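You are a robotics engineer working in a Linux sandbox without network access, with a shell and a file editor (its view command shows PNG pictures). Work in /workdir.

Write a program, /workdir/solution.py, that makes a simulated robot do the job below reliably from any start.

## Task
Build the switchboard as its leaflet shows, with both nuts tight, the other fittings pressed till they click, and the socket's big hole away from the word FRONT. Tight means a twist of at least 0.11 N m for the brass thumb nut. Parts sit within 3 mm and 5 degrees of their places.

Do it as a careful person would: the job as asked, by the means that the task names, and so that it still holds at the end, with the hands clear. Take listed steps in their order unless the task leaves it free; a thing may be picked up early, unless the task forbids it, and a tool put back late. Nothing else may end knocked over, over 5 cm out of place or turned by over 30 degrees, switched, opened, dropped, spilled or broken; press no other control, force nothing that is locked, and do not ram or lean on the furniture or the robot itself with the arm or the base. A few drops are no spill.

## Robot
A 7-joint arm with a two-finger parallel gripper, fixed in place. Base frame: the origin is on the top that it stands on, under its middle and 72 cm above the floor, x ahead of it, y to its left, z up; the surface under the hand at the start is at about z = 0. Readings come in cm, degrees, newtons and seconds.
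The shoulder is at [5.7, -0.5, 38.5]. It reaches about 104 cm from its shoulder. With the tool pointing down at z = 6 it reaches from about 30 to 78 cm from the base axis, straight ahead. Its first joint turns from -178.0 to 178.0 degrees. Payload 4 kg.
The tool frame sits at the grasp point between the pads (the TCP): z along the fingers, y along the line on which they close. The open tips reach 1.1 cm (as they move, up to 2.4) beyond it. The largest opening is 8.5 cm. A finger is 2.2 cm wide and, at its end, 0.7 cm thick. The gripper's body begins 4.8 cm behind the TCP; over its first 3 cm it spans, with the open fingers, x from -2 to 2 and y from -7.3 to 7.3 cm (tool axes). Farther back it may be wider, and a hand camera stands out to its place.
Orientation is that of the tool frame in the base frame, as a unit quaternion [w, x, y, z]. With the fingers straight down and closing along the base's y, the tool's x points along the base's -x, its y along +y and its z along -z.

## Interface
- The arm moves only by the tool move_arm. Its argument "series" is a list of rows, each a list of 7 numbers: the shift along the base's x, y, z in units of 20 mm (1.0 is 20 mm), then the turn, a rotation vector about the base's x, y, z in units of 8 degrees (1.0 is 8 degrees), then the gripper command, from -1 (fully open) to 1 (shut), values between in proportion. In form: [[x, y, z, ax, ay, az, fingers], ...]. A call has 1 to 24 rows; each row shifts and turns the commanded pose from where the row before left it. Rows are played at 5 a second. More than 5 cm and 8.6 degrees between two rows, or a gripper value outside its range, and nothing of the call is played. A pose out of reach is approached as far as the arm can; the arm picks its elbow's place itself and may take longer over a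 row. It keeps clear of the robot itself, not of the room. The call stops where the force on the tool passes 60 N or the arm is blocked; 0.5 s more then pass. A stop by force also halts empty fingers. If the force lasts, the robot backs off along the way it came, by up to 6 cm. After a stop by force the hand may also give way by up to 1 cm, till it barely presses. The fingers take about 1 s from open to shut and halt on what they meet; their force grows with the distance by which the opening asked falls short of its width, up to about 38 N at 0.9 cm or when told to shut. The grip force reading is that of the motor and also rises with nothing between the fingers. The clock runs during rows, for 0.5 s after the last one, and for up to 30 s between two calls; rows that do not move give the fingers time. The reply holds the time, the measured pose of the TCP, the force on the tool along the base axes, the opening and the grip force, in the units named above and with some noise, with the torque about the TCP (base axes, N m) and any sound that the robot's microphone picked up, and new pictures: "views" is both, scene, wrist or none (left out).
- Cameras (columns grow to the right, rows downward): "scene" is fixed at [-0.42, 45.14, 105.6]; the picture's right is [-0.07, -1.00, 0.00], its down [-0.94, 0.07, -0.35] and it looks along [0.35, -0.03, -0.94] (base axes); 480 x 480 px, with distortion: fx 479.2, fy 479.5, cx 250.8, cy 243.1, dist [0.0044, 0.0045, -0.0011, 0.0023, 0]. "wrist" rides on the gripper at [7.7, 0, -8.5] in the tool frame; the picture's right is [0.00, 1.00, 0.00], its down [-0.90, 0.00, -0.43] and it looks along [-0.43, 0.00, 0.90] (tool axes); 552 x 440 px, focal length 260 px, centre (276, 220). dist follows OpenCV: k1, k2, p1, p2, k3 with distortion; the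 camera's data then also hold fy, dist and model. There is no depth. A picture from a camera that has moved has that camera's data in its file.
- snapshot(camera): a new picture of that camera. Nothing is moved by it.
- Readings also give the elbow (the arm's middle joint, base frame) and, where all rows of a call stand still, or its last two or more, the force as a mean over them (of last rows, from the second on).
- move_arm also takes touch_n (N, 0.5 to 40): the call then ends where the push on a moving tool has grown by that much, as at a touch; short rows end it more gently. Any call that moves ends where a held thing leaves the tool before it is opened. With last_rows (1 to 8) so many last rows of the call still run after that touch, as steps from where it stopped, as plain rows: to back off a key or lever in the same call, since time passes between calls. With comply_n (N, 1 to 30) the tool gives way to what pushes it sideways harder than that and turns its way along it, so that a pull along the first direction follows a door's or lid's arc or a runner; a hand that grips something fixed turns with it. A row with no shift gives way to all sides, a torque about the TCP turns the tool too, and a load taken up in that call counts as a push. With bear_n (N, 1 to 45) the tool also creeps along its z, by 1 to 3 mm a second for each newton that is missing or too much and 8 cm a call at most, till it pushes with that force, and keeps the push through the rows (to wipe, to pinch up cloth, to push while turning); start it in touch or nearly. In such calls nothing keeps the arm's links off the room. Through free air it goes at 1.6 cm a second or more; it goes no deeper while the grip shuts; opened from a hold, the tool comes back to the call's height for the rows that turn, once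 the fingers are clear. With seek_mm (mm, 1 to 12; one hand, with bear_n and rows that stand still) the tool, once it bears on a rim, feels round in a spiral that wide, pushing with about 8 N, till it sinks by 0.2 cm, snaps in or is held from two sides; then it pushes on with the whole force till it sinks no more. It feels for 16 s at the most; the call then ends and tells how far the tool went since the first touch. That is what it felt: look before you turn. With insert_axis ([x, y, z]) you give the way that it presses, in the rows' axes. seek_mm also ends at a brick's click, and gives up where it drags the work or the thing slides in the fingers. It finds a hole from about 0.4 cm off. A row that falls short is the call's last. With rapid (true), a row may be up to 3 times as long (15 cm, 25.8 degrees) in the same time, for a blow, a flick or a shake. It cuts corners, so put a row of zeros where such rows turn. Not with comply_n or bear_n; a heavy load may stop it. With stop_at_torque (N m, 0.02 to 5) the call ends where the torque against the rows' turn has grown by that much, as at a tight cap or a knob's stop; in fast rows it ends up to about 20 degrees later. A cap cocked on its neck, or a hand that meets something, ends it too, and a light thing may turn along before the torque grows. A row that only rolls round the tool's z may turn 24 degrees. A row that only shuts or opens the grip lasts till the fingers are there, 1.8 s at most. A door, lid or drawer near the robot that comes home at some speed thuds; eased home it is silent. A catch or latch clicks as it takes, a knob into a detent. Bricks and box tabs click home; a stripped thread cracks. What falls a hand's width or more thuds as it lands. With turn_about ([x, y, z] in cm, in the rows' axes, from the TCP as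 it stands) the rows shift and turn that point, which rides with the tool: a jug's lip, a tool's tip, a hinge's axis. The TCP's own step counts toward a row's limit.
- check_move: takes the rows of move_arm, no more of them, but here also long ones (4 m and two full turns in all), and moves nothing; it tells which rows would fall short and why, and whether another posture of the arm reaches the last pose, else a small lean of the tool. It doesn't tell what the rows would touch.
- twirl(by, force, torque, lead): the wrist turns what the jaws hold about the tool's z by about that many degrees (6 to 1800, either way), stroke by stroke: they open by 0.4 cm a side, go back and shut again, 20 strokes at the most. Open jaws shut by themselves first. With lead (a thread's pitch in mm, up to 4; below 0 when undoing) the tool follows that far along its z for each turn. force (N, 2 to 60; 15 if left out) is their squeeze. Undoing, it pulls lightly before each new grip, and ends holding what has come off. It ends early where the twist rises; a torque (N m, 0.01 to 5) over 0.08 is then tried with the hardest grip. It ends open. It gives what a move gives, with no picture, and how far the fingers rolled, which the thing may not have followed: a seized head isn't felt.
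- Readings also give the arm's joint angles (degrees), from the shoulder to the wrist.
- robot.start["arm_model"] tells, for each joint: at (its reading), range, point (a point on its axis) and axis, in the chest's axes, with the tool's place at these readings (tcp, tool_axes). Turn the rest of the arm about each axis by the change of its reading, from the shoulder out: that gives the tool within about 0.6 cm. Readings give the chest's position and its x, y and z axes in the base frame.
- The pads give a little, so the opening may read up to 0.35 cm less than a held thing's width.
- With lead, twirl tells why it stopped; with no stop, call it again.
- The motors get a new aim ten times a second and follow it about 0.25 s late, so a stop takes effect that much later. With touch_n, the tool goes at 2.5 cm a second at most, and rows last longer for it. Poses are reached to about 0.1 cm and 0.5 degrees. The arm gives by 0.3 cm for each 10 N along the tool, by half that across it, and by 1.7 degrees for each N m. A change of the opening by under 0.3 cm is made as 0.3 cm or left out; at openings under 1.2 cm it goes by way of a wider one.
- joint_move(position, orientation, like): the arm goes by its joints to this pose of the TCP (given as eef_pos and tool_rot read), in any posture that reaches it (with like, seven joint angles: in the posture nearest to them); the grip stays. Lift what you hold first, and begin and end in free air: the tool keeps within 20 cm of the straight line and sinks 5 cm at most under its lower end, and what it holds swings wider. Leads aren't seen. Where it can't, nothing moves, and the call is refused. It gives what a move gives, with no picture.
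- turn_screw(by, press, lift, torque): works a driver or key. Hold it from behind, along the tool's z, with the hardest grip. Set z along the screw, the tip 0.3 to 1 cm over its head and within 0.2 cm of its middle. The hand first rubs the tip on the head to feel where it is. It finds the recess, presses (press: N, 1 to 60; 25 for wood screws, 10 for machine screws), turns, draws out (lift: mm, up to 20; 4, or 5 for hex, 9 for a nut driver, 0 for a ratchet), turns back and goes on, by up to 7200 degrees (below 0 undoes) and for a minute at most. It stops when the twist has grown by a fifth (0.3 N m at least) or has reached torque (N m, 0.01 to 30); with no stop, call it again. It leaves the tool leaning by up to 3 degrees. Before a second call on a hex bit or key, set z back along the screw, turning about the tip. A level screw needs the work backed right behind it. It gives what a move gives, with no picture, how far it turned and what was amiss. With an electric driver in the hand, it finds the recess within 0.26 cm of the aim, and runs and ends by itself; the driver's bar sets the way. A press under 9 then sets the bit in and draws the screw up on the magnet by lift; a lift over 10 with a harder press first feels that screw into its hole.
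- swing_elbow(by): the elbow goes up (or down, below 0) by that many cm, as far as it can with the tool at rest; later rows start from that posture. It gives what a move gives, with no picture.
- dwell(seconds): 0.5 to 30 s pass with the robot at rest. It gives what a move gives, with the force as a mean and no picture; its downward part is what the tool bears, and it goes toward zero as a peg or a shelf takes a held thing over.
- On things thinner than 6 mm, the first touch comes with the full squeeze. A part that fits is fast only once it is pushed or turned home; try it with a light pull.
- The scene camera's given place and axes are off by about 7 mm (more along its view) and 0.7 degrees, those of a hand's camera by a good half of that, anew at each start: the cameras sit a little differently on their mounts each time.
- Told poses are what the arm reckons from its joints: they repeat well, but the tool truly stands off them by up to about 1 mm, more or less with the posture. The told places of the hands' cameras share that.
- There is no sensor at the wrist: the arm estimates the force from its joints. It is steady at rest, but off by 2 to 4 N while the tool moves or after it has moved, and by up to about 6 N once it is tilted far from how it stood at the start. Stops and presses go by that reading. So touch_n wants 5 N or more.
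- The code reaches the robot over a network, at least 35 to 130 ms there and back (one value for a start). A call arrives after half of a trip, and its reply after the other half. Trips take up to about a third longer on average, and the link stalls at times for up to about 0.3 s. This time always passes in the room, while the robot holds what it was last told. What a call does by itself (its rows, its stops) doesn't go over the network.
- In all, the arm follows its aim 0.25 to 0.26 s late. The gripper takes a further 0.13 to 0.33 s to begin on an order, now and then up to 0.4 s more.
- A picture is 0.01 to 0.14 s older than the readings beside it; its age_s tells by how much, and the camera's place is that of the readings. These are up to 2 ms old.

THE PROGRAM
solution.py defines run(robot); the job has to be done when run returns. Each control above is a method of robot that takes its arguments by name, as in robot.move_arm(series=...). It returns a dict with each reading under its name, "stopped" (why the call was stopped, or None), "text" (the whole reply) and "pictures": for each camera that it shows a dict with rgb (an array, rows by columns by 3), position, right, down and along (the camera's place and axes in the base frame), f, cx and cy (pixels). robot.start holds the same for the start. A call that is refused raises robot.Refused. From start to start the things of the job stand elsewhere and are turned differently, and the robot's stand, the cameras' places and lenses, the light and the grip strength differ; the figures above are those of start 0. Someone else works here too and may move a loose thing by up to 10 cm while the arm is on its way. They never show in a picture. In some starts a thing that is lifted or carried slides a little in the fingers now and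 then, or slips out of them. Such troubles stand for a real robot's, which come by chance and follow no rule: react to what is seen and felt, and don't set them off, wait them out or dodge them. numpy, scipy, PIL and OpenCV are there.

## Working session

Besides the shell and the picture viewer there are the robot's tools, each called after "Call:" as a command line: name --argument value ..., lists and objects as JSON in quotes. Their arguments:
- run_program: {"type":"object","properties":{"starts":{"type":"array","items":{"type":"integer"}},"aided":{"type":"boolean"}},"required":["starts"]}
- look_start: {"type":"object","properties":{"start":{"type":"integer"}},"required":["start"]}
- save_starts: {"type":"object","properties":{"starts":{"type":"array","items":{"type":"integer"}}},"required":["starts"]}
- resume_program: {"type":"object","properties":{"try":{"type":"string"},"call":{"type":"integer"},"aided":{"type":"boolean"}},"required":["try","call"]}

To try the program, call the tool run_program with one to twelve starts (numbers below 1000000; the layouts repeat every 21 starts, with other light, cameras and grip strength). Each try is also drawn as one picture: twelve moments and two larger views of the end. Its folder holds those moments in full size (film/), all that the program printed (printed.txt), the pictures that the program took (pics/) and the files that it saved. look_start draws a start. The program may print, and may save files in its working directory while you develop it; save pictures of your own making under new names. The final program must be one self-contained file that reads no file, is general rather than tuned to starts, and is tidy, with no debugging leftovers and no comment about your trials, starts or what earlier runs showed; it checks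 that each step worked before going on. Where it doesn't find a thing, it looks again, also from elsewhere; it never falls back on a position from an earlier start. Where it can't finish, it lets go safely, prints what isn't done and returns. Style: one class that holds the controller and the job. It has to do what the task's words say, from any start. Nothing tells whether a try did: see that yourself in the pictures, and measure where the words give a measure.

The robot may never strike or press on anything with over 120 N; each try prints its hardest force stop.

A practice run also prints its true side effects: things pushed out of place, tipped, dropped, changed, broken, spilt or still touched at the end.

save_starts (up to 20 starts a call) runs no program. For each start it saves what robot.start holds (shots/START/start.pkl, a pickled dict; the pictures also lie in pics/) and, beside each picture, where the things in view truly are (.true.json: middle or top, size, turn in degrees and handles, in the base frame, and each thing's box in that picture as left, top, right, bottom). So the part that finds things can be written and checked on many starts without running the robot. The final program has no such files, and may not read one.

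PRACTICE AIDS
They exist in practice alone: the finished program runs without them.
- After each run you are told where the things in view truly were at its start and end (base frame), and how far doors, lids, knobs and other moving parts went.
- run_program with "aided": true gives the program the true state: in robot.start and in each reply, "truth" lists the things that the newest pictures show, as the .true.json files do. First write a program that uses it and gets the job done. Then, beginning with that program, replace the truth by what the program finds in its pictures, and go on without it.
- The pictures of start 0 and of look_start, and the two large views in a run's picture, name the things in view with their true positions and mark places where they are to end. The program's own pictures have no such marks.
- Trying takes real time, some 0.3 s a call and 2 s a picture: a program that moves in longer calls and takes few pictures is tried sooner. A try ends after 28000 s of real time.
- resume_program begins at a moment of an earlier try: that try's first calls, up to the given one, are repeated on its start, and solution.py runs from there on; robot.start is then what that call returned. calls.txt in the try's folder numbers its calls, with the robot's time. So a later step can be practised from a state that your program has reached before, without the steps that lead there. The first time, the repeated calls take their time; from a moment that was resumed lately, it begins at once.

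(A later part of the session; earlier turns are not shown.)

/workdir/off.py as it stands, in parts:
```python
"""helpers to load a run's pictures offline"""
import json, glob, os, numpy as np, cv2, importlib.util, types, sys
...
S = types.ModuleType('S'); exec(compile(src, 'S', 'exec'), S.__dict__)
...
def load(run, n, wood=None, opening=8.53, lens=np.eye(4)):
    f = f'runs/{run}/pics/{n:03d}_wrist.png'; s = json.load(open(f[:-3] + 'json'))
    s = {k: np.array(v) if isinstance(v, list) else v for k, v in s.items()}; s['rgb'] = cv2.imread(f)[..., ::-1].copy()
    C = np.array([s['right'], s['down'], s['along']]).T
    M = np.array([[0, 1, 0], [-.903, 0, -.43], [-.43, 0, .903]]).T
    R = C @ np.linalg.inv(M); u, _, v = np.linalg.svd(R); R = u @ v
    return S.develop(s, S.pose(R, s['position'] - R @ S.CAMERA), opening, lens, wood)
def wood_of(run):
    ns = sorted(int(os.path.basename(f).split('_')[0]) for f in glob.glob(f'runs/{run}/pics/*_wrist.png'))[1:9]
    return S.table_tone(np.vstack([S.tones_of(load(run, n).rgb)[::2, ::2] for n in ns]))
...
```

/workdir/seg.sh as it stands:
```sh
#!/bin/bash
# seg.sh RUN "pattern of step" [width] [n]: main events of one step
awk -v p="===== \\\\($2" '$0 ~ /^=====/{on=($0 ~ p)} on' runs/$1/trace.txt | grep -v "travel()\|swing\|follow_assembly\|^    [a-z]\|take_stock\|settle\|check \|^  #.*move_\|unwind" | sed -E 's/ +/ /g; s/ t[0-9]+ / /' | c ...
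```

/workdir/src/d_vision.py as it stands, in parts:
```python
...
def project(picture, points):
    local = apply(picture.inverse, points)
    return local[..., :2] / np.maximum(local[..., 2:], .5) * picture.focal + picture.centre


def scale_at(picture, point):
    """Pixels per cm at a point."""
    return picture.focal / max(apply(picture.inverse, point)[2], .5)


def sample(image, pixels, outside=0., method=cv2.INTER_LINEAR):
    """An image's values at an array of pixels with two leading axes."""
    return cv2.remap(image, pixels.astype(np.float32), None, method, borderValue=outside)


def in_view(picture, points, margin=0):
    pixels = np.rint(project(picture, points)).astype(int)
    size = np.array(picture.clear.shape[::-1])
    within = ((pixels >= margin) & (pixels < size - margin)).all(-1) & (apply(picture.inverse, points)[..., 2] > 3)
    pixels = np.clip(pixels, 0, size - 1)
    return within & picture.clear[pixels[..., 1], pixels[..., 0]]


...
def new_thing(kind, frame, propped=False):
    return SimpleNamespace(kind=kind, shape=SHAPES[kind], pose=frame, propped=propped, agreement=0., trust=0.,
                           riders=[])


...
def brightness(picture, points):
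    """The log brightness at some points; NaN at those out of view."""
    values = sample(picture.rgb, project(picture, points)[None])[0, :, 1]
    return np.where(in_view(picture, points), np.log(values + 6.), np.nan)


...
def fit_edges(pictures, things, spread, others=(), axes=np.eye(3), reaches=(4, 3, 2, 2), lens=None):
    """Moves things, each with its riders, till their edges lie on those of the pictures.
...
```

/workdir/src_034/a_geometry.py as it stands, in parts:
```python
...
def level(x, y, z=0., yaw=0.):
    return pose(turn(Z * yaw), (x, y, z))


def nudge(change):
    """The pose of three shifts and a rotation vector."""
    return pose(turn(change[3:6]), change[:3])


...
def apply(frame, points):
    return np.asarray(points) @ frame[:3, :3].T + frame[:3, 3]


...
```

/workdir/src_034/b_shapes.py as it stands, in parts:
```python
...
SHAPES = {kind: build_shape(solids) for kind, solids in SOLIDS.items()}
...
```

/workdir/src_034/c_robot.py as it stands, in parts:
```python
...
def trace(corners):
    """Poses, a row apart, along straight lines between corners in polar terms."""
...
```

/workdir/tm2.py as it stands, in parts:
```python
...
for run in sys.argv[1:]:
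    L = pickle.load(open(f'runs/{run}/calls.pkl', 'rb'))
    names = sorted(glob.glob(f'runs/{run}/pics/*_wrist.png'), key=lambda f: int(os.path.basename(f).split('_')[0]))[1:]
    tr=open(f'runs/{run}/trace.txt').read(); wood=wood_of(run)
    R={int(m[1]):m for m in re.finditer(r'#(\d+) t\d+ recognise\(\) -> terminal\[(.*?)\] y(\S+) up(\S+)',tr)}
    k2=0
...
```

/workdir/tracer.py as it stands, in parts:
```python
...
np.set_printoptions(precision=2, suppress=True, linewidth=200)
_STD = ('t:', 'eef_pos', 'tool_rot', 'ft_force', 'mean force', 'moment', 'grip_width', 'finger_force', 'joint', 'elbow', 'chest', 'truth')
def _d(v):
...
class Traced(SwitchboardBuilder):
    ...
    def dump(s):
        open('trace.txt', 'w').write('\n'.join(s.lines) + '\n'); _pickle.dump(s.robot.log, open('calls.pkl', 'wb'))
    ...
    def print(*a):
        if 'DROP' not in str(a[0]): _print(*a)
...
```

```bash
cd /workdir; ./seg.sh 037_start170 "'nut', 12" 170 30; echo; ./seg.sh 037_start173 "'cover" 190 40;  grep "^TRUE ('cover" runs/037_start17[237]/trace.txt | cut -c1-600
```

```text
===== ('nut', 12.4) t=425.2
#119 plan_grasp() -> grasp[ 73. 62. 3. -0. -0. -133.] fin1 p0 sk0 w2.1 c4 
#122 recognise() -> nut[24.45 59.56 0.45] y-1.3 up1.00 ag0.76 tr1.33 
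#122 plan_grasp() -> grasp[ 73. 62. 3. 0. -0. -134.] fin1 p0 sk0 w2.1 c4 
#127 take() -> True w2.03 [0.04 0. 2.66] rot[ 0. -0. -0.]
DROP nut row 6/17 at [-8.06 2.09 12.01]
!! #129 travel: DROP
#153 search(nut, 12.4) -> None 
#153 plan_grasp() -> None 
!! #153 complete: the nut is out of reach
#153 plan_grasp() -> None 
!! #153 complete: the nut is out of reach
#153 plan_grasp() -> None 
!! #153 complete: the nut is out of reach
TRUE ('nut', 12.4) [([-27.0, -4.3, 0.5], 0), ([-12.3, 0.2, 6.8], 0), ([-26.9, -4.3, 3.7], 0), ([-34.0, 7.5, 1.0], 90), ([34.1, -1.6, 0.5], 0), ([34.2, 4.3, 0.5], 0)]
FAILED ('nut', 12.4)

===== ('cover', 0) t=688.0
#178 plan_grasp() -> grasp[45. 53. 2. -0. -0. 45.] fin1 p0 sk0 w5.8 c8 
#180 recognise() -> cover[43.04 35.12 0.67] y90.6 up1.00 ag0.77 tr1.14 
#180 plan_grasp() -> grasp[45. 53. 2. -0. -0. 45.] fin1 p0 sk0 w5.8 c7 
#185 take() -> True w5.8 [-2.29 0. 2.25] rot[-0. 0. -0.]
DROP cover row 6/11 at [ 0.02 -0. 13.55]
!! #187 travel: DROP
#191 search(cover, 0) -> None 
#191 plan_grasp() -> grasp[51. 53. 2. -0. -0. 46.] fin1 p0 sk0 w5.8 c11 
#193 recognise() -> cover[39.81 39.41 0.66] y96.8 up1.00 ag0.71 tr1.20 
#193 plan_grasp() -> grasp[51. 53. 2. -0. 0. 46.] fin1 p0 sk0 w5.8 c9 
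#198 take() -> True w5.8 [-2.26 0. 2.17] rot[ 0. -0. -0.]
#200 measure_hold(pic) -> True [-2.29 -0.03 2.14] rot[ 0.04 -0.04 -0. ] cover[30.16 39.87 10.49] y-89.6 up1.00 ag0.83 tr1.20
#206 insert() -> False left[-0.17 -0.23 0.95]
#209 measure_hold(pic) -> True [-2.31 -0.03 2.16] rot[-0.07 -0.01 -0. ] cover[30.01 39.67 9.95] y-89.8 up1.00 ag0.81 tr1.20
#210 measure_hold(pic) -> True [-2.26 -0.04 2.16] rot[ 0.03 0. -0. ] cover[30.01 39.73 9.96] y-89.8 up1.00 ag0.79 tr1.20
#211 measure_hold(pic) -> True [-2.31 -0.03 2.16] rot[ 0.08 -0. -0. ] cover[30.02 39.67 9.96] y-89.8 up1.00 ag0.81 tr1.20
#212 measure_hold(pic) -> True [-2.31 -0.03 2.16] rot[ 0.07 -0.01 -0. ] cover[30.02 39.67 9.96] y-89.8 up1.00 ag0.83 tr1.20
!! #213 complete: the cover could not be lined up
#214 plan_set_down(0) -> P[16. 40.92 2.16][ 0. -0. 23.] 
#219 plan_grasp() -> grasp[76. 42. 2. -0. 0. 24.] fin1 p0 sk0 w5.8 c1 
#221 recognise() -> cover[16.1 38.64 0.66] y-79.6 up1.00 ag0.68 tr1.26 
#221 plan_grasp() -> grasp[77. 42. 2. -0. -0. 24.] fin1 p0 sk0 w5.8 c1 
#226 take() -> True w5.8 [-2.15 -0. 2.18] rot[-0. 0. -0.]
#228 measure_hold(pic) -> True [-2.16 -0.06 2.17] rot[-0.19 -0.15 -0. ] cover[30.21 39.7 10.45] y-90.1 up1.00 ag0.82 tr1.26
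#234 insert() -> False left[0.07 0.39 0.92]
#237 measure_hold(pic) -> True [-2.19 -0.08 2.12] rot[-0.54 0.08 -0. ] cover[30.24 39.53 10.14] y-90.4 up1.00 ag0.83 tr1.26
#243 insert() -> False left[-0.2 0.03 0.96]
#246 measure_hold(pic) -> True [-2.17 -0.09 2.1 ] rot[-0.11 0.03 -0. ] cover[29.99 39.94 9.97] y-90.1 up1.00 ag0.79 tr1.26
#247 measure_hold(pic) -> True [-2.16 -0.06 2.11] rot[-0.12 0.04 -0. ] cover[29.93 39.86 9.95] y-90.0 up1.00 ag0.81 tr1.26
#248 measure_hold(pic) -> True [-2.19 -0.09 2.07] rot[-0.14 0.03 -0. ] cover[29.94 39.87 10.05] y-90.1 up1.00 ag0.78 tr1.26
#254 insert() -> False left[0.11 0.26 0.94]
!! #255 complete: the cover does not go in
#256 plan_set_down(0) -> P[16.06 40.81 2.06][-0. 0. 24.] 
#261 plan_grasp() -> grasp[76. 42. 2. -0. -0. 24.] fin1 p0 sk0 w5.8 c1 
#263 recognise() -> cover[16.66 38.4 0.66] y-79.9 up1.00 ag0.69 tr1.26 
#263 plan_grasp() -> grasp[76. 42. 2. -0. 0. 24.] fin1 p0 sk0 w5.8 c1 
#268 take() -> True w5.8 [-2.12 0. 2.21] rot[-0. 0. -0.]
#270 measure_hold(pic) -> True [-2.14 -0.08 2.16] rot[ 0.08 0.09 -0. ] cover[30.05 39.73 10.53] y-90.2 up1.00 ag0.83 tr1.26
#276 insert() -> False left[-0.07 0.55 0.95]
runs/037_start172/trace.txt:TRUE ('cover', 0) [([-7.2, 8.4, 0.7], 0), ([-7.2, 8.5, 4.0], 0), ([-4.0, 9.9, 0.7], 180), ([-4.0, 9.9, 4.0], 180), ([0.0, -0.2, 9.7], 179), ([0.5, -0.5, 10.1], 180), ([0.6, 0.1, 8.0], 179), ([0.0, -0.0, 8.0], 180), ([0.0, -0.1, 13.1], 178), ([-18.4, -22.0, 2.7], 179), ([-18.7, -22.4, 0.7], 180), ([-18.7, -22.4, 3.9], 180), ([0.4, -0.8, 13.1], 180), ([0.4, -0.8, 13.0], 180), ([-18.8, -22.4, 2.7], 179), ([-18.8, -22.4, 0.7], 180)]
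runs/037_start173/trace.txt:TRUE ('cover', 0) [([4.7, 13.2, 0.7], 0), ([4.7, 13.2, 3.9], 0), ([0.3, 9.9, 0.7], 180), ([0.3, 9.9, 3.9], 180), ([-0.1, 0.6, 10.1], 180), ([-0.4, 0.3, 8.0], 179), ([0.0, 0.1, 13.0], 180), ([1.6, -13.3, 2.8], 180), ([1.5, -13.3, 0.7], 180), ([1.5, -13.3, 3.9], 180), ([0.0, 0.6, 13.1], 180)]
runs/037_start177/trace.txt:TRUE ('cover', 0) [([-3.1, 12.6, 0.7], 0), ([-3.1, 12.7, 4.0], 0), ([-0.6, 12.0, 0.7], 180), ([-0.5, 12.0, 4.0], 180), ([-0.3, -0.6, 9.9], 179), ([-0.1, -0.3, 8.0], 179), ([-0.1, -0.1, 10.4], 179), ([-0.1, -1.0, 13.0], 179), ([3.5, -13.7, 2.8], 179), ([3.7, -13.1, 0.7], 180), ([3.7, -13.2, 4.0], 180), ([-0.1, -0.3, 24.4], 180), ([0.0, -0.1, 8.0], 180), ([0.0, -1.0, 13.1], 180)]
```

```bash
cd /workdir && ./seg.sh 037_start177 "'cover" 190 36; echo; ./seg.sh 037_start172 "'cover" 190 30; grep -h "^DROP nut" runs/037_start17[28]/trace.txt;  grep -h "^TRUE ('nut', 12" runs/037_start17[28]/trace.txt | cut -c1-400
```

```text
===== ('cover', 0) t=1103.5
#333 plan_grasp() -> grasp[54. 54. 2. -0. -0. 34.] fin1 p0 sk0 w5.8 c3 
#335 recognise() -> cover[37.68 41.83 0.67] y88.1 up1.00 ag0.74 tr1.21 
#335 plan_grasp() -> grasp[54. 54. 2. -0. -0. 34.] fin1 p0 sk0 w5.8 c2 
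#340 take() -> True w5.8 [-2.26 0. 2.25] rot[ 0. -0. -0.]
DROP cover row 6/11 at [-0.07 0.01 13.54]
!! #342 travel: DROP
#346 search(cover, 0) -> None 
#346 plan_grasp() -> grasp[53. 52. 2. -0. 0. 44.] fin1 p0 sk0 w5.8 c2 
#348 recognise() -> cover[37.08 39.31 0.66] y97.9 up1.00 ag0.79 tr1.27 
#348 plan_grasp() -> grasp[53. 52. 2. -0. -0. 44.] fin1 p0 sk0 w5.8 c1 
#353 take() -> True w5.8 [-2.22 -0. 2.23] rot[-0. 0. -0.]
#356 measure_hold(pic) -> True [-2.18 -0.01 2.2 ] rot[-0.03 -0.07 -0. ] cover[24.87 38.35 10.49] y-89.6 up1.00 ag0.86 tr1.27
#362 insert() -> False left[0.2 0.12 0.96]
#365 measure_hold(pic) -> True [-2.18 0.02 2.18] rot[ 0.03 -0.08 -0. ] cover[24.91 38.33 10.52] y-89.0 up1.00 ag0.86 tr1.27
#371 insert() -> False left[-0.24 -0.23 0.94]
#374 measure_hold(pic) -> True [-2.19 0.04 2.12] rot[-0.14 0.02 -0. ] cover[24.25 38.43 10.07] y-88.5 up1.00 ag0.88 tr1.27
#375 measure_hold(pic) -> True [-2.19 0.04 2.12] rot[-0.12 0.01 -0. ] cover[24.25 38.43 10.07] y-88.5 up1.00 ag0.89 tr1.27
#376 measure_hold(pic) -> True [-2.18 0.04 2.13] rot[-0.26 0.01 -0. ] cover[24.25 38.44 10.07] y-88.5 up1.00 ag0.90 tr1.27
#377 measure_hold(pic) -> True [-2.19 0.04 2.12] rot[-0.23 0.01 -0. ] cover[24.25 38.43 10.07] y-88.5 up1.00 ag0.93 tr1.27
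!! #378 complete: the cover could not be lined up
#379 plan_set_down(0) -> P[12.41 36.64 2.11][-0. 0. 0.] 
#384 plan_grasp() -> grasp[80. 37. 2. -0. -0. 0.] fin1 p0 sk0 w5.8 c1 
#386 recognise() -> cover[12. 34.53 0.66] y-99.5 up1.00 ag0.67 tr0.84 
#386 plan_grasp() -> grasp[80. 37. 2. 0. -0. 0.] fin1 p0 sk0 w5.8 c1 
#391 take() -> True w5.85 [-2.17 -0. 2.1 ] rot[-0. -0. -0.]
#393 measure_hold(pic) -> True [-2.13 -0. 2.06] rot[-0.1 0.09 -0. ] cover[24.8 38.31 10.52] y-90.0 up1.00 ag0.86 tr0.84
#394 find_assembly() -> None 
#396 measure_hold(pic) -> True [-2.18 0. 2.08] rot[-0.19 -0.09 -0. ] cover[24.96 38.35 10.36] y-89.5 up1.00 ag0.86 tr0.84
#402 insert() -> False left[-0.1 -0.14 0.97]
#405 measure_hold(pic) -> True [-2.14 0.02 2.07] rot[-0.35 0.03 -0. ] cover[24.93 38.14 10.05] y-88.7 up1.00 ag0.92 tr0.84
#406 measure_hold(pic) -> True [-2.17 -0. 2.08] rot[-0.39 -0. -0. ] cover[24.94 38.2 10.03] y-89.8 up1.00 ag0.87 tr0.84
#412 insert() -> False left[-0.32 -0.2 0.96]
#415 measure_hold(pic) -> True [-2.16 0. 2.05] rot[ 0.02 0.11 -0. ] cover[24.78 38.25 10.08] y-88.4 up1.00 ag0.92 tr0.84
#421 insert() -> False left[-0.2 -0.15 0.96]
!! #422 complete: the cover does not go in

===== ('cover', 0) t=1331.3
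#562 plan_grasp() -> grasp[46. 48. 2. -0. -0. 48.] fin1 p0 sk0 w5.8 c10 
#564 recognise() -> cover[39.75 32.08 0.68] y93.1 up1.00 ag0.65 tr1.11 
#564 plan_grasp() -> grasp[46. 48. 2. -0. -0. 48.] fin1 p0 sk0 w5.8 c9 
#569 take() -> True w5.8 [-2.19 0. 2.18] rot[-0. 0. -0.]
DROP cover row 5/10 at [ 0.03 -0.09 13.46]
!! #571 travel: DROP
#575 search(cover, 0) -> None 
#575 plan_grasp() -> grasp[42. 47. 2. -0. -0. 51.] fin1 p0 sk0 w5.8 c5 
#577 recognise() -> cover[40.94 28.64 0.66] y92.8 up1.00 ag0.61 tr1.08 
#577 plan_grasp() -> grasp[42. 47. 2. -0. 0. 51.] fin1 p0 sk0 w5.8 c4 
#582 take() -> True w5.8 [-2.22 -0. 2.22] rot[-0. 0. -0.]
#584 measure_hold(pic) -> True [-2.18 -0.13 2.2 ] rot[ 0.25 0.13 -0. ] cover[30.02 25.11 10.54] y-89.6 up1.00 ag0.72 tr1.08
#590 insert() -> False left[0.21 0.19 0.95]
#593 measure_hold(pic) -> True [-2.18 -0.09 2.18] rot[ 0.41 0.07 -0. ] cover[30.23 25.06 10.44] y-90.0 up1.00 ag0.72 tr1.08
#599 insert() -> False left[ 0.45 -0.68 0.89]
#602 measure_hold(pic) -> True [-2.22 -0.1 2.14] rot[ 0.5 0.04 -0. ] cover[29.82 24.8 10.18] y-90.0 up1.00 ag0.65 tr1.08
#603 measure_hold(pic) -> True [-2.2 -0.12 2.12] rot[ 0.51 -0. -0. ] cover[30.03 24.85 10.15] y-89.5 up1.00 ag0.69 tr1.08
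#604 measure_hold(pic) -> True [-2.2 -0.1 2.14] rot[ 0.51 0.01 -0. ] cover[30.12 24.95 10.13] y-89.5 up1.00 ag0.70 tr1.08
#610 insert() -> False left[0.4 0.19 0.94]
!! #611 complete: the cover does not go in
#612 plan_set_down(0) -> P[ 8.32 46.31 2.16][ 0. -0. 53.] 
#617 plan_grasp() -> grasp[87. 46. 2. -0. -0. 53.] fin1 p0 sk0 w5.8 c2 
#619 recognise() -> cover[ 9.81 44.87 0.65] y-40.4 up1.00 ag0.59 tr1.10 
#619 plan_grasp() -> grasp[87. 46. 2. 0. -0. 52.] fin1 p0 sk0 w5.8 c2 
#624 take() -> True w5.8 [-2.18 0. 2.13] rot[-0. -0. -0.]
#626 measure_hold(pic) -> True [-2.18 -0.01 2.21] rot[-0.51 0.05 -0. ] cover[30.44 24.97 10.4 ] y-88.5 up1.00 ag0.48 tr1.10
#632 insert() -> False left[0.3 0.01 1.27]
#635 measure_hold(pic) -> True [-2.17 -0.1 2.49] rot[-1.53 0.02 -0. ] cover[30.45 25.08 10.12] y-91.3 up1.00 ag0.69 tr1.10
#641 insert() -> False left[-0.1 -0.27 0.97]
DROP nut row 1/20 at [20.58  0.53 11.95]
DROP nut row 7/17 at [-1.79  2.67 11.88]
DROP nut row 4/20 at [15.88 -0.13 11.92]
DROP nut row 7/17 at [-1.74  1.04 11.97]
TRUE ('nut', 12.4) [([-21.3, -3.5, 0.5], 0), ([-12.3, 0.0, 6.8], 0), ([-21.3, -3.1, 3.7], 0), ([-7.4, 2.1, 6.9], 0), ([31.6, 4.7, 0.5], 0), ([31.6, -1.3, 0.5], 0), ([-4.5, -1.0, 2.1], 180)]
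TRUE ('nut', 12.4) [([-12.5, 0.2, 6.8], 0), ([-20.5, -7.7, 0.5], 0), ([-20.5, -7.4, 3.7], 1), ([-6.3, 0.2, 2.1], 180), ([31.8, 2.3, 0.5], 0), ([31.6, -3.7, 0.5], 0)]
```

```bash
cd /workdir && ./seg.sh 037_start177 "'terminal" 150 200 | grep -v plan_grasp | head -50; grep -h "^TRUE ('grid" runs/03[367]*/trace.txt | grep -c ", 1[78][0-9])"; grep "^TRUE ('grid" runs/03[367]*/trace.txt | grep ", 1[78][0-9])" | cut -c1-500;  grep -h "^TRUE ('terminal" runs/037_start17[67]/trace.txt | cut -c1-900
```

```text
===== ('terminal', 0) t=41.7
#17 recognise() -> terminal[ 7.58 29.39 0.75] y40.0 up1.00 ag0.76 tr1.34 
#22 take() -> True w5.41 [-0.16 0. 2.83] rot[ 7.97 -0. -0. ]
DROP terminal row 1/10 at [ 6.47 -15.82 8.9 ]
!! #24 travel: DROP
#30 search(terminal, 0) -> None 
#33 recognise() -> terminal[ 5.57 31.54 1.1 ] y129.0 up-0.00 ag0.89 tr1.48 
#38 take() -> True w5.41 [-1.23 0. 1.22] rot[57.3 0. 0. ]
#38 plan_set_down(0) -> P[ 5.69 35.36 2.32][ 0. -0. 40.] 
#45 recognise() -> terminal[ 6.28 34.59 0.75] y41.7 up-1.00 ag0.75 tr1.25 
#47 recognise() -> terminal[ 6.05 34.98 1.1 ] y-50.1 up-0.00 ag0.88 tr1.38 
#50 recognise() -> terminal[ 6.09 34.9 1.1 ] y129.7 up0.00 ag0.65 tr1.23 
#53 recognise() -> terminal[ 6.3 34.52 0.75] y41.0 up-1.00 ag0.72 tr1.22 
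#55 recognise() -> terminal[ 6.08 35.01 1.1 ] y-50.1 up-0.00 ag0.89 tr1.37 
#58 recognise() -> terminal[ 6.11 34.89 1.1 ] y129.7 up0.00 ag0.66 tr1.24 
#63 search(terminal, 0) -> None 
#65 recognise() -> terminal[ 6.3 34.63 0.75] y39.3 up-1.00 ag0.72 tr1.22 
#67 recognise() -> terminal[ 6.09 34.95 1.1 ] y129.9 up0.00 ag0.87 tr1.22 
#69 recognise() -> terminal[ 6.31 34.56 0.75] y39.1 up-1.00 ag0.79 tr1.29 
#71 recognise() -> terminal[ 6.04 34.98 1.1 ] y129.6 up-0.00 ag0.90 tr1.34 
#73 recognise() -> terminal[ 6.31 34.61 0.75] y39.7 up-1.00 ag0.69 tr1.19 
#75 recognise() -> terminal[ 6.06 34.96 1.1 ] y-50.0 up-0.00 ag0.87 tr1.36 
#78 recognise() -> terminal[ 6.1 34.87 1.1 ] y129.8 up0.00 ag0.69 tr1.27 
#83 search(terminal, 0) -> None 
#85 recognise() -> terminal[ 6.04 34.98 1.1 ] y129.8 up-0.00 ag0.80 tr1.39 
#87 recognise() -> terminal[ 6.3 34.59 0.75] y39.2 up-1.00 ag0.71 tr1.21 
#89 recognise() -> terminal[ 6.09 34.97 1.1 ] y-50.3 up-0.00 ag0.88 tr1.32 
#92 recognise() -> terminal[ 6.09 34.89 1.1 ] y129.8 up0.00 ag0.66 tr1.24 
#95 recognise() -> terminal[ 6.33 34.54 0.75] y40.3 up-1.00 ag0.72 tr1.22 
#97 recognise() -> terminal[ 6. 34.96 1.1 ] y-50.0 up0.00 ag0.89 tr1.37 
#100 recognise() -> terminal[ 6.07 34.89 1.1 ] y129.9 up0.00 ag0.66 tr1.24 
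!! #100 complete: the terminal could not be taken
#106 search(terminal, 0) -> None 
#108 recognise() -> terminal[ 6.07 34.89 1.1 ] y129.7 up0.00 ag0.64 tr1.22 
#111 recognise() -> terminal[ 6.31 34.58 0.75] y40.9 up-1.00 ag0.73 tr1.23 
#113 recognise() -> terminal[ 6.05 34.99 1.1 ] y-49.9 up0.00 ag0.89 tr1.31 
#116 recognise() -> terminal[ 6.08 34.88 1.1 ] y129.6 up0.00 ag0.66 tr1.24 
#119 recognise() -> terminal[ 6.32 34.55 0.75] y41.0 up-1.00 ag0.64 tr1.13 
#121 recognise() -> terminal[ 6.04 34.98 1.1 ] y-49.9 up0.00 ag0.89 tr1.37 
#124 recognise() -> terminal[ 6.09 34.9 1.1 ] y129.7 up0.00 ag0.65 tr1.23 
#129 search(terminal, 0) -> None 
#131 recognise() -> terminal[ 6.09 34.89 1.1 ] y129.7 up0.00 ag0.64 tr1.21 
#134 recognise() -> terminal[ 6.3 34.56 0.75] y41.2 up-1.00 ag0.73 tr1.22 
#136 recognise() -> terminal[ 6.04 34.99 1.1 ] y-50.2 up-0.00 ag0.89 tr1.21 
#139 recognise() -> terminal[ 6.1 34.88 1.1 ] y130.5 up0.00 ag0.69 tr1.27 
#142 recognise() -> terminal[ 6.34 34.53 0.75] y41.5 up-1.00 ag0.72 tr1.22 
#144 recognise() -> terminal[ 5.7 34.71 1.1 ] y-50.0 up0.00 ag0.77 tr1.21 
#147 recognise() -> terminal[ 6.1 34.88 1.1 ] y129.8 up0.00 ag0.64 tr1.22 
#152 search(terminal, 0) -> None 
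#154 recognise() -> terminal[ 6.1 34.9 1.1] y129.8 up0.00 ag0.66 tr1.25 
3
runs/036_start161/trace.txt:TRUE ('grid', 0) [([3.3, -9.5, 0.4], 0), ([3.4, -9.5, 3.7], 0), ([1.2, -9.0, 1.0], 172), ([1.2, -8.7, 4.3], 172), ([0.1, 0.4, 10.1], 174), ([0.1, 0.1, 8.1], 180), ([-0.1, -12.1, 3.7], 180), ([0.1, -12.5, 1.1], 174), ([0.0, -12.4, 0.4], 180), ([0.1, 0.0, 6.0], 180)]
runs/036_start164/trace.txt:TRUE ('grid', 0) [([4.3, -13.8, 0.4], 0), ([4.3, -13.1, 3.7], 0), ([0.9, -7.4, 0.4], 180), ([0.9, -6.9, 3.7], 180), ([-0.1, 0.0, 8.2], 180), ([-0.1, 0.0, 6.0], 180)]
runs/037_start179/trace.txt:TRUE ('grid', 0) [([0.6, -10.3, 0.4], 0), ([0.8, -10.0, 3.7], 0), ([-0.5, -9.0, 0.4], 180), ([-0.6, -8.6, 3.7], 180), ([0.0, 0.2, 9.2], 180), ([0.0, 0.1, 8.2], 180), ([0.0, 0.0, 6.0], 180)]
TRUE ('terminal', 0) [([-26.0, -11.3, 0.8], 0), ([-26.0, -11.3, 4.0], 0), ([-13.0, -9.0, 1.1], 90), ([-12.6, -10.7, 4.4], 90), ([-25.7, -25.7, 4.0], 0), ([-25.9, -25.7, 1.2], 11), ([-25.7, -25.7, 0.8], 0), ([0.1, -0.1, 9.1], 0), ([0.1, 0.0, 3.4], 1), ([0.2, 0.1, 2.4], 0)]
TRUE ('terminal', 0) [([8.5, -17.6, 0.8], 0), ([8.2, -17.9, 4.1], 0), ([6.2, -19.5, 1.2], 90), ([6.2, -19.5, 4.5], 90), ([2.8, -19.0, 3.2], 11), ([2.8, -19.0, 1.2], 11), ([3.2, -19.5, 6.4], 7), ([3.2, -19.2, 0.8], 0), ([3.2, -19.2, 4.0], 0), ([0.0, -0.0, 9.0], 0), ([0.0, -0.0, 9.1], 0), ([-0.1, -0.0, 3.4], 1), ([0.0, -0.0, 2.4], 0)]
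```

```bash
cd /workdir && awk '/===== \(.regulator/,/===== \(.knob/' runs/037_start179/trace.txt | grep -v "travel\|swing\|take_stock\|^    [a-z]\|settle\|plan_grasp" | sed -E 's/ +/ /g; s/stopped: the tool has met something//' | cut -c1-170 | head -70; grep "^TRUE" runs/037_start179/trace.txt | cut -c1-420
```

```text
===== ('regulator', -1.175) t=679.9
#166 t692 recognise() -> regulator[42.38 75.88 2.35] y60.1 up1.00 ag0.62 tr1.11 
 #169 move_ {'touch_n': 10} z4.1 F[-0.5, -1.1, 0.7] w6.08 
#171 t699 take() -> True w4.48 [-0.92 -0. 4.14] rot[23.29 0. -0. ]
#171 t699 plan_set_down(-1.175) -> P[ 5.85 64.17 4.15][ -5. -23. -13.] 
 #174 move_ {'touch_n': 7} z4.19 F[-0.8, -1.5, 5.1] w4.48 
#178 t712 recognise() -> regulator[ 5.88 65.24 2.35] y-99.8 up1.00 ag0.65 tr1.18 
 #181 move_ {'touch_n': 10} z4.62 F[0.5, 2.5, 1.5] w6.08 
#183 t719 take() -> True w4.48 [-0.48 0. 4.66] rot[ 0. 0. -0.]
#186 t726 measure_hold(pic) -> True [-0.42 -0.08 4.71] rot[-1.12 -0.05 -0. ] regulator[29.81 36.38 11.82] y92.9 up1.00 ag0.65 tr1.18
#186 t726 follow_assembly([1]) -> True base[30. 35.14 3.7 ] y-87.4 up1.00 ag0.49 tr1.23 grid[29.96 35.14 6. ] y-87.2 up1.00 ag0.62 tr1.42
 #188 move_ {'touch_n': 10} z11.42 F[-0.1, -0.2, -1.8] w4.48 
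 #191 move_ {'touch_n': 7} z8.9 F[-0.2, 0.9, 3.8] w4.48 
#191 t735 insert() -> True left[0.03 0.04 0. ]
 #192 move_ {'touch_n': 20} z8.87 F[1.4, 0.3, -2.0] w4.48 stopped in row 8: the force on the tool changed by as much as was asked; 's line, as far along as the tool got
 #193 move_ {'touch_n': 28} z8.86 F[0.0, 0.3, 1.4] w4.48 stopped in row 10: the force on the tool changed by as much as was asked; 's line, as far along as the tool got
 #197 move_ {'touch_n': 6} z10.22 F[0.3, 0.4, 0.6] w2.0 stopped in row 9: the force on the tool changed by as much as was asked; 's line, as far along as the tool got
 #198 move_ {'touch_n': 30} z10.16 F[1.9, -0.5, -1.4] w3.0 stopped in row 12: the force on the tool changed by as much as was asked; 's line, as far along as the tool got
#199 t752 press(regulator[29.9 36.31 6.55] y92.8 up1.00 ag0.65 tr1.18, 30) -> True 
 #201 move_ {'touch_n': 6} z10.21 F[0.6, -0.3, -0.4] w1.97 
 #202 move_ {'touch_n': 36} z10.16 F[2.1, 1.5, 0.5] w2.97 stopped in row 13: the force on the tool changed by as much as was asked; 's line, as far along as the tool got
#203 t760 press(regulator[29.9 36.31 6.55] y92.8 up1.00 ag0.65 tr1.18, 36) -> True 
 #205 move_ {'touch_n': 6} z10.22 F[1.3, 0.1, 0.0] w2.0 stopped in row 9: the force on the tool changed by as much as was asked; 's line, as far along as the tool got
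 #206 move_ {'touch_n': 40} z10.22 F[1.2, -1.4, 6.8] w1.89 stopped in row 14: the force on the tool changed by as much as was asked; 's line, as far along as the tool got
#207 t770 press(regulator[29.9 36.31 6.55] y92.8 up1.00 ag0.65 tr1.18, 40) -> True 
 #209 move_ {'touch_n': 6} z10.23 F[0.0, 0.0, 0.5] w1.89 stopped in row 9: the force on the tool changed by as much as was asked; 's line, as far along as the tool got
 #210 move_ {'touch_n': 40} z10.22 F[1.3, 1.0, 0.4] w1.89 stopped in row 14: the force on the tool changed by as much as was asked; 's line, as far along as the tool got
#211 t779 press(regulator[29.9 36.31 6.55] y92.8 up1.00 ag0.65 tr1.18, 40) -> True 
#211 t779 press_home() -> True 
#211 t779 complete(regulator, -1.175, 0) -> None 
TRUE ('regulator', -1.175) [([-40.2, 14.1, 2.3], 0), ([-39.3, 13.6, 5.6], 0), ([-30.9, -22.6, 4.7], 0), ([-31.1, -22.8, 2.3], 0), ([-31.0, -22.8, 5.5], 0), ([-1.2, -0.1, 
===== ('cover', 0) t=779.0
#213 t783 recognise() -> cover[40.78 32.83 0.64] y88.2 up1.00 ag0.70 tr0.91 
 #216 move_ {'touch_n': 10} z2.14 F[0.6, 1.3, -0.6] w7.37 
#218 t790 take() -> True w5.81 [-2.1 -0. 2.52] rot[-7.97 -0. -0. ]
DROP cover row 1/10 at [ 2.46 10.67 11.05]
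 #221 move_ {'touch_n': 25} z18.62 F[0.8, 0.6, -2.9] w0.0 
#225 t803 follow_assembly([2]) -> True base[29.95 35.19 3.7 ] y-87.4 up1.00 ag0.67 tr1.23 grid[29.99 35.21 6. ] y-87.2 up1.00 ag0.56 tr1.42
#225 t803 search(cover, 0) -> None 
#227 t810 recognise() -> cover[40.56 33.38 0.65] y90.5 up1.00 ag0.70 tr0.91 
 #230 move_ {'touch_n': 10} z2.28 F[2.8, 0.2, -2.7] w7.45 
#232 t817 take() -> True w5.81 [-2.09 0. 2.59] rot[-7.97 -0. -0. ]
#234 t821 measure_hold(pic) -> True [-2.17 -0.08 2.62] rot[-8.13 -0.03 -0. ] cover[29.85 35.2 10.42] y-87.0 up1.00 ag0.83 tr0.91
#234 t821 follow_assembly([1]) -> True base[30. 35.19 3.7 ] y-87.5 up1.00 ag0.50 tr1.23 grid[29.96 35.16 6. ] y-87.2 up1.00 ag0.54 tr1.42
 #236 move_ {'touch_n': 10} z10.39 F[-0.8, 0.1, -0.5] w5.81 
 #239 move_ {'touch_n': 7} z8.67 F[1.7, 1.3, -0.2] w5.81 stopped in row 8: the force on the tool changed by as much as was asked; 's line, as far along as the tool got
#239 t830 insert() -> True left[ 0.02 0.02 -0.02]
 #240 move_ {'touch_n': 20} z8.68 F[-0.2, -0.6, -2.4] w5.81 stopped in row 8: the force on the tool changed by as much as was asked; 's line, as far along as the tool got
 #241 move_ {'touch_n': 28} z8.67 F[1.8, 1.2, 0.5] w5.81 stopped in row 10: the force on the tool changed by as much as was asked; 's line, as far along as the tool got
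 #242 move_ {'seek_mm': 4} z8.52 F[3.8, 1.0, 3.5] w5.81 the tool went since the first touch: [-0.13, -0.4, -0.16]
 #243 move_ {'touch_n': 28} z8.48 F[-0.3, 0.4, 0.0] w5.81 stopped in row 8: the force on the tool changed by as much as was asked; 's line, as far along as the tool got
#246 t858 measure_hold(pic) -> True [-2.22 -0.06 2.49] rot[-7.68 -0.02 -0. ] cover[29.97 35.13 10.57] y-87.4 up1.00 ag0.69 tr0.91
#246 t858 follow_assembly([1]) -> True base[29.99 35.24 3.7 ] y-87.4 up1.00 ag0.47 tr1.23 grid[29.93 35.16 6. ] y-87.1 up1.00 ag0.52 tr1.42
 #248 move_ {'touch_n': 10} z10.28 F[0.8, 0.8, 0.7] w5.81 
 #251 move_ {'touch_n': 7} z8.49 F[1.6, -1.2, 2.1] w5.81 
#251 t866 insert() -> True left[ 0.01 0.01 -0.08]
 #252 move_ {'touch_n': 20} z8.5 F[1.4, -1.4, 0.6] w5.81 stopped in row 7: the force on the tool changed by as much as was asked; 's line, as far along as the tool got
 #253 move_ {'touch_n': 28} z8.47 F[-1.0, 0.7, -1.1] w5.81 stopped in row 11: the force on the tool changed by as much as was asked; 's line, as far along as the tool got
 #254 move_ {'seek_mm': 4} z8.3 F[1.4, -2.6, 4.8] w5.81 the tool went since the first touch: [-0.13, 0.46, -0.18]
 #255 move_ {'touch_n': 28} z7.69 F[-0.7, -3.2, 29.2] w5.81 
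#259 t895 measure_hold(pic) -> True [-1.99 0. 3.14] rot[-7.68 -0.04 -0. ] cover[29.97 35.43 9.38] y-87.2 up1.00 ag0.61 tr0.91
#259 t895 follow_assembly([1]) -> True base[29.84 35.24 3.7 ] y-87.0 up1.00 ag0.64 tr1.23 grid[29.91 35.2 6. ] y-87.1 up1.00 ag0.50 tr1.42
#260 t898 measure_hold(pic) -> True [-2.13 -0.08 2.76] rot[-7.04 0.01 -0. ] cover[29.77 35.19 10.41] y-87.2 up1.00 ag0.50 tr0.91
#260 t898 follow_assembly([1]) -> True base[29.85 35.28 3.7 ] y-87.0 up1.00 ag0.41 tr1.23 grid[29.9 35.28 6. ] y-87.2 up1.00 ag0.55 tr1.42
 #262 move_ {'touch_n': 10} z10.21 F[1.4, 1.0, -0.6] w5.81 
 #265 move_ {'touch_n': 7} z8.69 F[1.3, 0.9, -0.6] w5.81 
#265 t907 insert() -> True left[ 0.06 -0.07 -0.19]
 #266 move_ {'touch_n': 20} z7.68 F[1.0, 2.0, -0.4] w5.81 
 #268 move_ {'touch_n': 28} z7.66 F[-3.4, -3.3, 20.0] w5.81 
 #270 move_ {'seek_mm': 4} z7.47 F[1.6, -4.7, 6.2] w5.81 the tool went since the first touch: [-0.13, 0.27, -0.18]
TRUE ('terminal', 0) [([-19.7, -18.0, 0.8], 0), ([-19.7, -18.0, 4.0], 0), ([-14.5, -10.9, 1.1], 27), ([-15.2, -11.0, 4.4], 27), ([0.1, 0.1, 9.0], 2), ([0.1, 0.1, 3.5], 1), ([0.0, 0.1, 2.4], 0)]
TRUE ('grid', 0) [([0.6, -10.3, 0.4], 0), ([0.8, -10.0, 3.7], 0), ([-0.5, -9.0, 0.4], 180), ([-0.6, -8.6, 3.7], 180), ([0.0, 0.2, 9.2], 180), ([0.0, 0.1, 8.2], 180), ([0.0, 0.0, 6.0], 180)]
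TRUE ('nut', -12.4) [([-20.0, -6.7, 0.5], 0), ([11.6, -17.6, 0.5], 0), ([31.6, -2.8, 0.5], 0), ([9.5, -17.4, 3.8], 0), ([10.2, -17.4, 0.5], 0), ([-12.3, 0.1, 7.0], 0), ([-12.3, 0.1, 6.8], 0)]
TRUE ('nut', 12.4) [([-20.1, -6.6, 0.5], 0), ([-12.3, 0.0, 6.8], 0), ([-20.3, -6.8, 0.5], 1), ([-20.4, -6.8, 3.7], 1), ([31.6, -2.7, 0.5], 0), ([12.5, 0.1, 7.0], 0), ([31.9, 3.3, 0.5], 0), ([12.5, -0.0, 6.8], 0)]
TRUE ('regulator', -1.175) [([-40.2, 14.1, 2.3], 0), ([-39.3, 13.6, 5.6], 0), ([-30.9, -22.6, 4.7], 0), ([-31.1, -22.8, 2.3], 0), ([-31.0, -22.8, 5.5], 0), ([-1.2, -0.1, 11.8], 1), ([-1.2, 0.0, 9.1], 1), ([-1.3, 0.1, 6.5], 0)]
TRUE ('cover', 0) [([3.1, 10.8, 0.7], 0), ([2.8, 10.7, 3.9], 0), ([2.6, 10.5, 0.7], 0), ([2.2, 10.7, 4.0], 0), ([0.3, 0.1, 10.0], 1), ([-0.1, -0.1, 7.6], 12), ([0.5, 0.0, 7.1], 0), ([0.5, 0.0, 10.6], 0), ([0.2, 0.0, 11.2], 1), ([0.4, 0.0, 11.6], 0)]
TRUE ('knob', -1.175) [([-3.9, -16.8, 0.8], 0), ([-3.9, -16.8, 4.0], 0), ([-3.9, -16.7, 0.8], 0), ([-0.8, -0.0, 10.0], 0), ([-0.9, -0.0, 8.6], 0)]
```

```bash
cd /workdir && cat > lg.py <<'E'
"""lg.py kind runs: recognise pictures of long parts with true tilt -> v/long_kind.pkl, v/a.png"""
import sys, pickle, glob, os, re, numpy as np, cv2
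from off import *
kind=sys.argv[1]; recs=[]
for run in sys.argv[2:]:
    L = pickle.load(open(f'runs/{run}/calls.pkl', 'rb'))
    names = sorted(glob.glob(f'runs/{run}/pics/*_wrist.png'), key=lambda f: int(os.path.basename(f).split('_')[0]))[1:]
    tr=open(f'runs/{run}/trace.txt').read(); wood=wood_of(run)
    R={int(m[1]):m for m in re.finditer(r'#(\d+) t\d+ (?:recognise\(\) ->|measure_hold\(pic\) -> True .*?) '+kind+r'\[(.*?)\] y(\S+) up(\S+)',tr)}
    lens=re.findall(r'calibrate.*?None \[(.*?)\] \[(.*?)\]',tr)[-1]; lens=S.nudge(np.array((lens[0]+' '+lens[1]).split(),float)); k2=0
    for n, (_, k, o) in enumerate(L, 1):
        if 'wrist' not in o.get('pictures', {}): continue
        f = names.pop(0)
        if n not in R: continue
        t=[t for t in o.get('truth') or [] if t['name'].startswith(kind)]
        if not t: continue
        m=R[n]; p=np.array(m[2].split(),float); y=float(m[3]); held='measure' in m[0]
        k2+=held
        if held and k2>3: continue
        P=load(run,int(os.path.basename(f).split('_')[0]),wood,o['grip_width'],lens)
        h=S.SHAPES[kind].size[2]; th=S.new_thing(kind,S.level(*p[:2],p[2]-h/2,y)); S.fit_edges([P],[th],(.2,.2,.1,2,1,1),reaches=(3,2))
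        recs.append((run,n,P,th,t[0].get('tilt',0),held))
pickle.dump(recs,open(f'v/long_{kind}.pkl','wb'))
def flat(P,t,k=20):
    pts=np.dstack([*np.meshgrid(np.arange(-16,16,1/k),np.arange(-4,4,1/k)),np.full((8*k,32*k),t.shape.size[2])])
    return S.sample(P.rgb,S.project(P,S.apply(t.pose,pts)),method=cv2.INTER_CUBIC)[...,::-1].copy()
cols=[]
for G in ([r for r in recs if r[4]<30],[r for r in recs if r[4]>150]):
    G=G[::max(1,len(G)//6)][:6]; ims=[]
    for r in G: im=flat(r[2],r[3]); cv2.putText(im,f'{r[0][-3:]} {r[1]} t{r[4]} held{r[5]}',(3,12),0,.45,(0,255,0),1); ims.append(im)
    cols.append(np.vstack(ims+[np.zeros_like(ims[0])]*(6-len(ims))))
cv2.imwrite(f'v/long_{kind}.png',np.hstack(cols)); print(len(recs), sum(r[4]>150 for r in recs))
E
python3 lg.py grid $(cd runs; ls -d 036_* 037_*) & python3 lg.py cover $(cd runs; ls -d 036_* 037_*); wait
```

```text
65 9
80 16
```

View /workdir/v/long_grid.png

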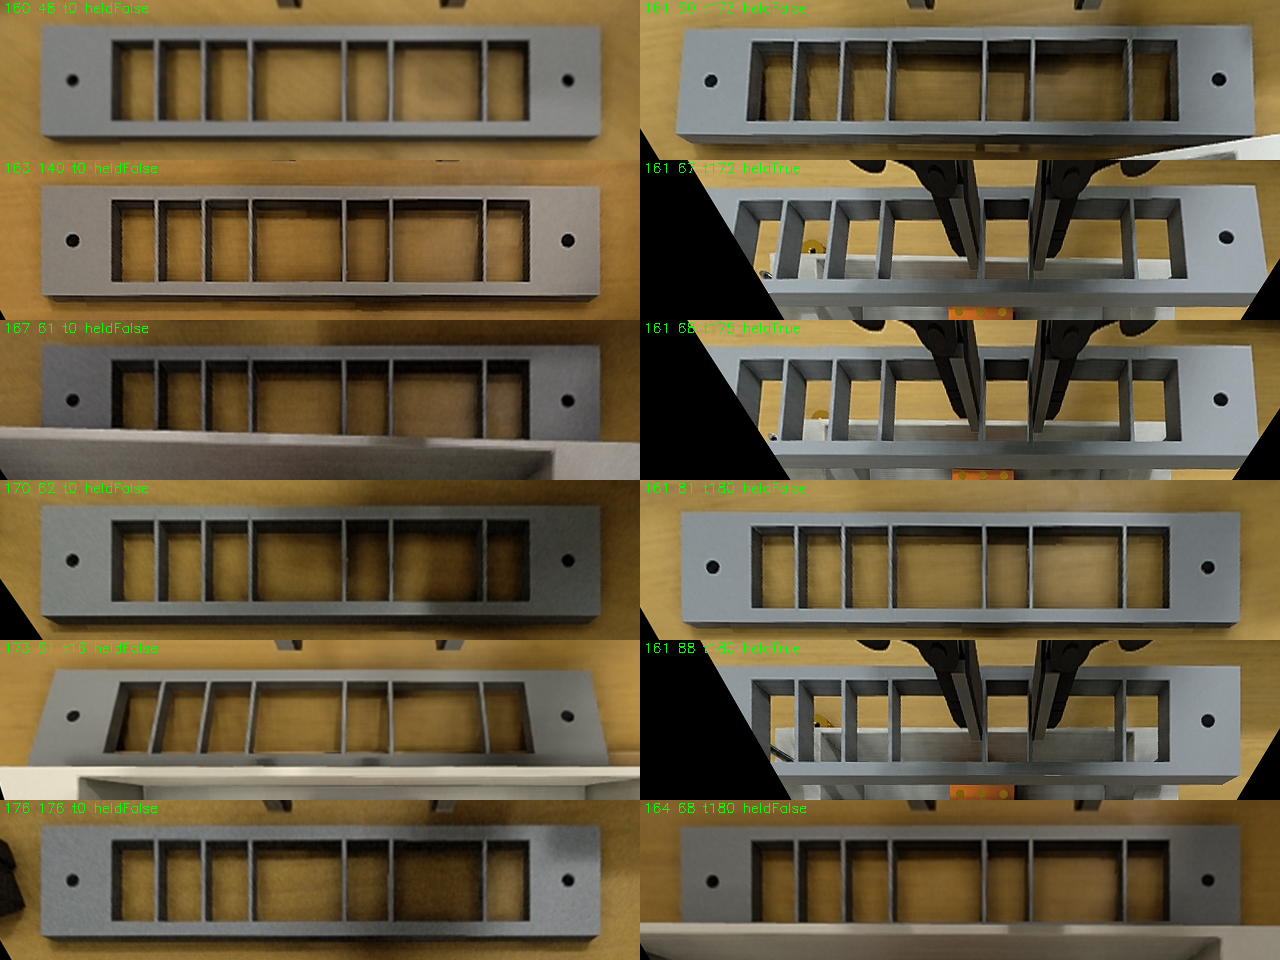

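View /workdir/v/long_cover.png

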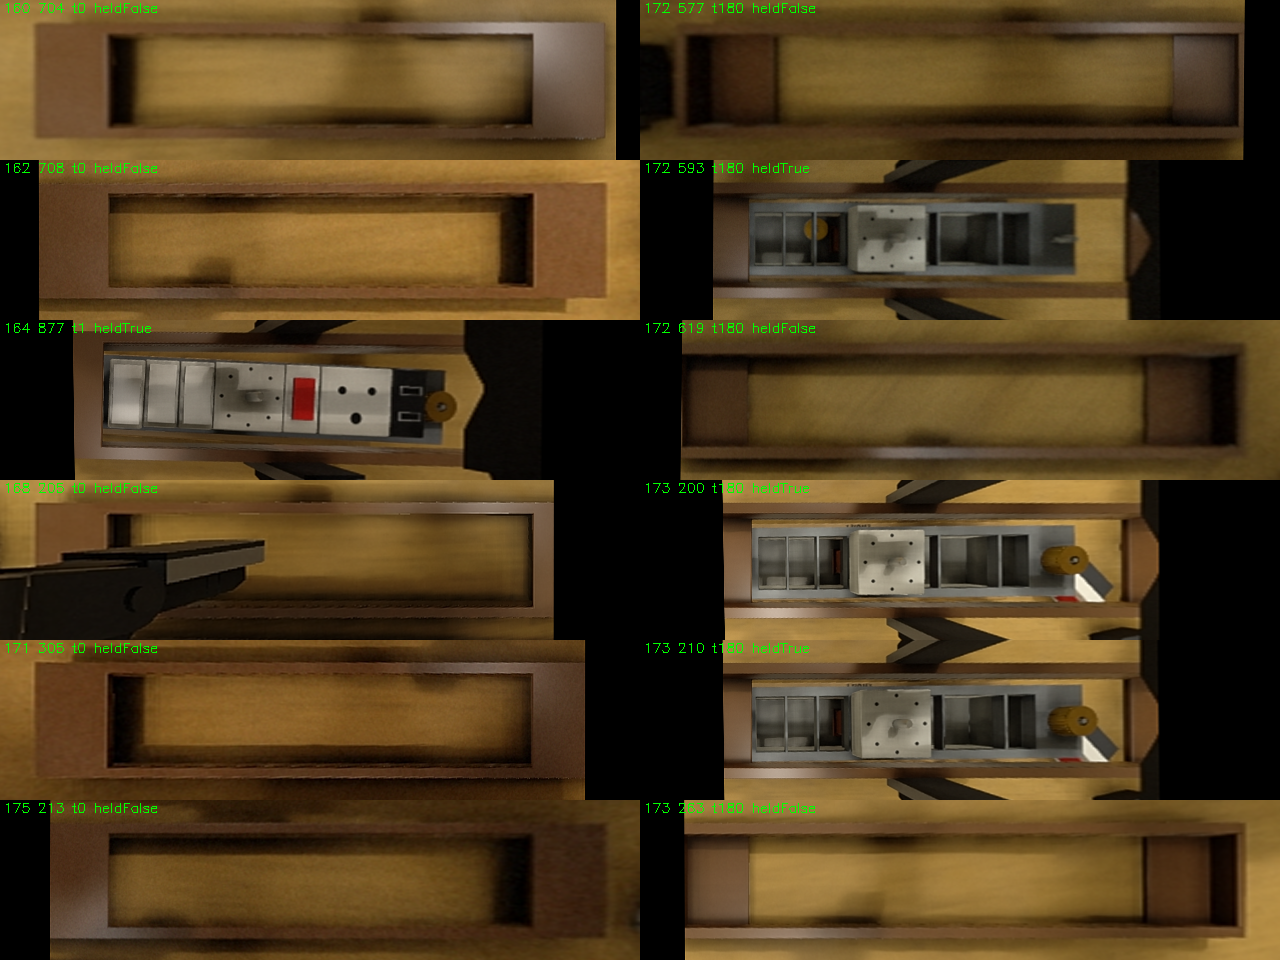

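```bash
cd /workdir && for r in 036_start160 036_start161 036_start164 036_start167 037_start170 037_start178 037_start179; do echo $r $(grep -c "heard.*snap" runs/$r/trace.txt) $(grep -h "no click" runs/$r/printed.txt); done; cat > lg2.py <<'E'
from off import *
import pickle
xs=np.arange(11.5,14.6,.2)
print(xs)
for run,n,P,t,tilt,held in pickle.load(open('v/long_cover.pkl','rb')):
    if held: continue
    for e in (-1,1):
        pts=S.apply(t.pose,[(e*x,y,1.3) for x in xs for y in np.linspace(-1.4,1.4,7)])
        if not S.in_view(P,pts).all(): continue
        b=S.brightness(P,pts).reshape(len(xs),-1).mean(1)
        if tilt>90 or n%3==0: print(run[-3:],n,tilt,f'{S.scale_at(P,pts[40]):.0f}',(100*(b-b[2])).round().astype(int))
E
python3 lg2.py
```

```text
036_start160 10
036_start161 2 In place, but no click was heard: rocker, rocker, rocker, regulator, indicator, socket, charger, cover.
036_start164 2 In place, but no click was heard: rocker, rocker, rocker, regulator, indicator, socket, charger, cover.
036_start167 10
037_start170 4
037_start178 4
037_start179 2 In place, but no click was heard: regulator, cover.
[11.5 11.7 11.9 12.1 12.3 12.5 12.7 12.9 13.1 13.3 13.5 13.7 13.9 14.1 14.3 14.5]
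161 1083 0 11 [-1  0  0  0 -1 -1 -1  0 -1 -1 -1  0  0  1 42 52]
162 708 0 11 [-1  0  0  0  0  0  1  0  1  1  1  1  2  1 24 42]
165 606 0 10 [-3 -1  0  0 -2 -3 -4 -3 -2 -2  0  1  0  3 31 48]
167 627 0 18 [  3   2   0   0   0  -3  -2  -2  -3  -4  -4  -5  -5  -8 -41  13]
167 627 0 10 [-2 -2  0  1  5  7  6 10 11 14 14 15 16 17 45 54]
168 192 0 10 [-1  0  0  1  0 -1  0 -1  0  0  1  2  1  3  0 -8]
169 216 0 11 [-2 -1  0  1  2  3  3  4  4  5  5  6  6  8 40 46]
172 564 0 11 [-1  0  0 -1 -2  0  0 -1 -2 -1 -2 -3 -2  0 10 24]
172 577 180 11 [  20    9    0   -4  -20  -81 -125 -120 -111 -101  -87   -3   50   51   14  -76]
172 619 180 11 [  23   13    0  -13  -25  -63 -135 -139 -137 -119 -113  -57   16   53   76   89]
173 180 0 11 [ 0  0  0  0  0  0  0  1 -1  0  1  1  2  1 37 54]
173 193 180 11 [  16   11    0   -8  -15  -87 -164 -139 -135 -123 -120  -85   35   47   84   99]
173 221 180 11 [  14    9    0   -7  -12  -65 -134 -127 -120 -113 -113  -68   51   65   98  112]
173 263 180 11 [  14    8    0   -7   -7  -71 -158 -129 -119 -106 -102  -82   40   57   92  110]
175 213 0 10 [ -1   0   0  -3  -6  -8  -7  -9  -8  -7 -12 -13 -12  -4  14  30]
176 312 0 10 [-1 -1  0 -2 -3 -3  0  0 -2  0  1  1 -1  3 40 56]
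176 312 0 18 [ -2  -2   0   1   2  -1   1   3  -1   0  -2  -2  -2   0 -24  -8]
177 348 180 11 [  11    7    0  -12  -15  -80 -159 -131 -130 -126 -114 -152   -7   48   91  107]
177 386 180 11 [ 15   5   0 -17 -13 -44 -71 -63 -56 -46 -33 -46  16  17  72  85]
179 213 0 10 [-1 -1  0 -1 -1 -1  0  0  0  0  0  0 -1  2 26 49]
```

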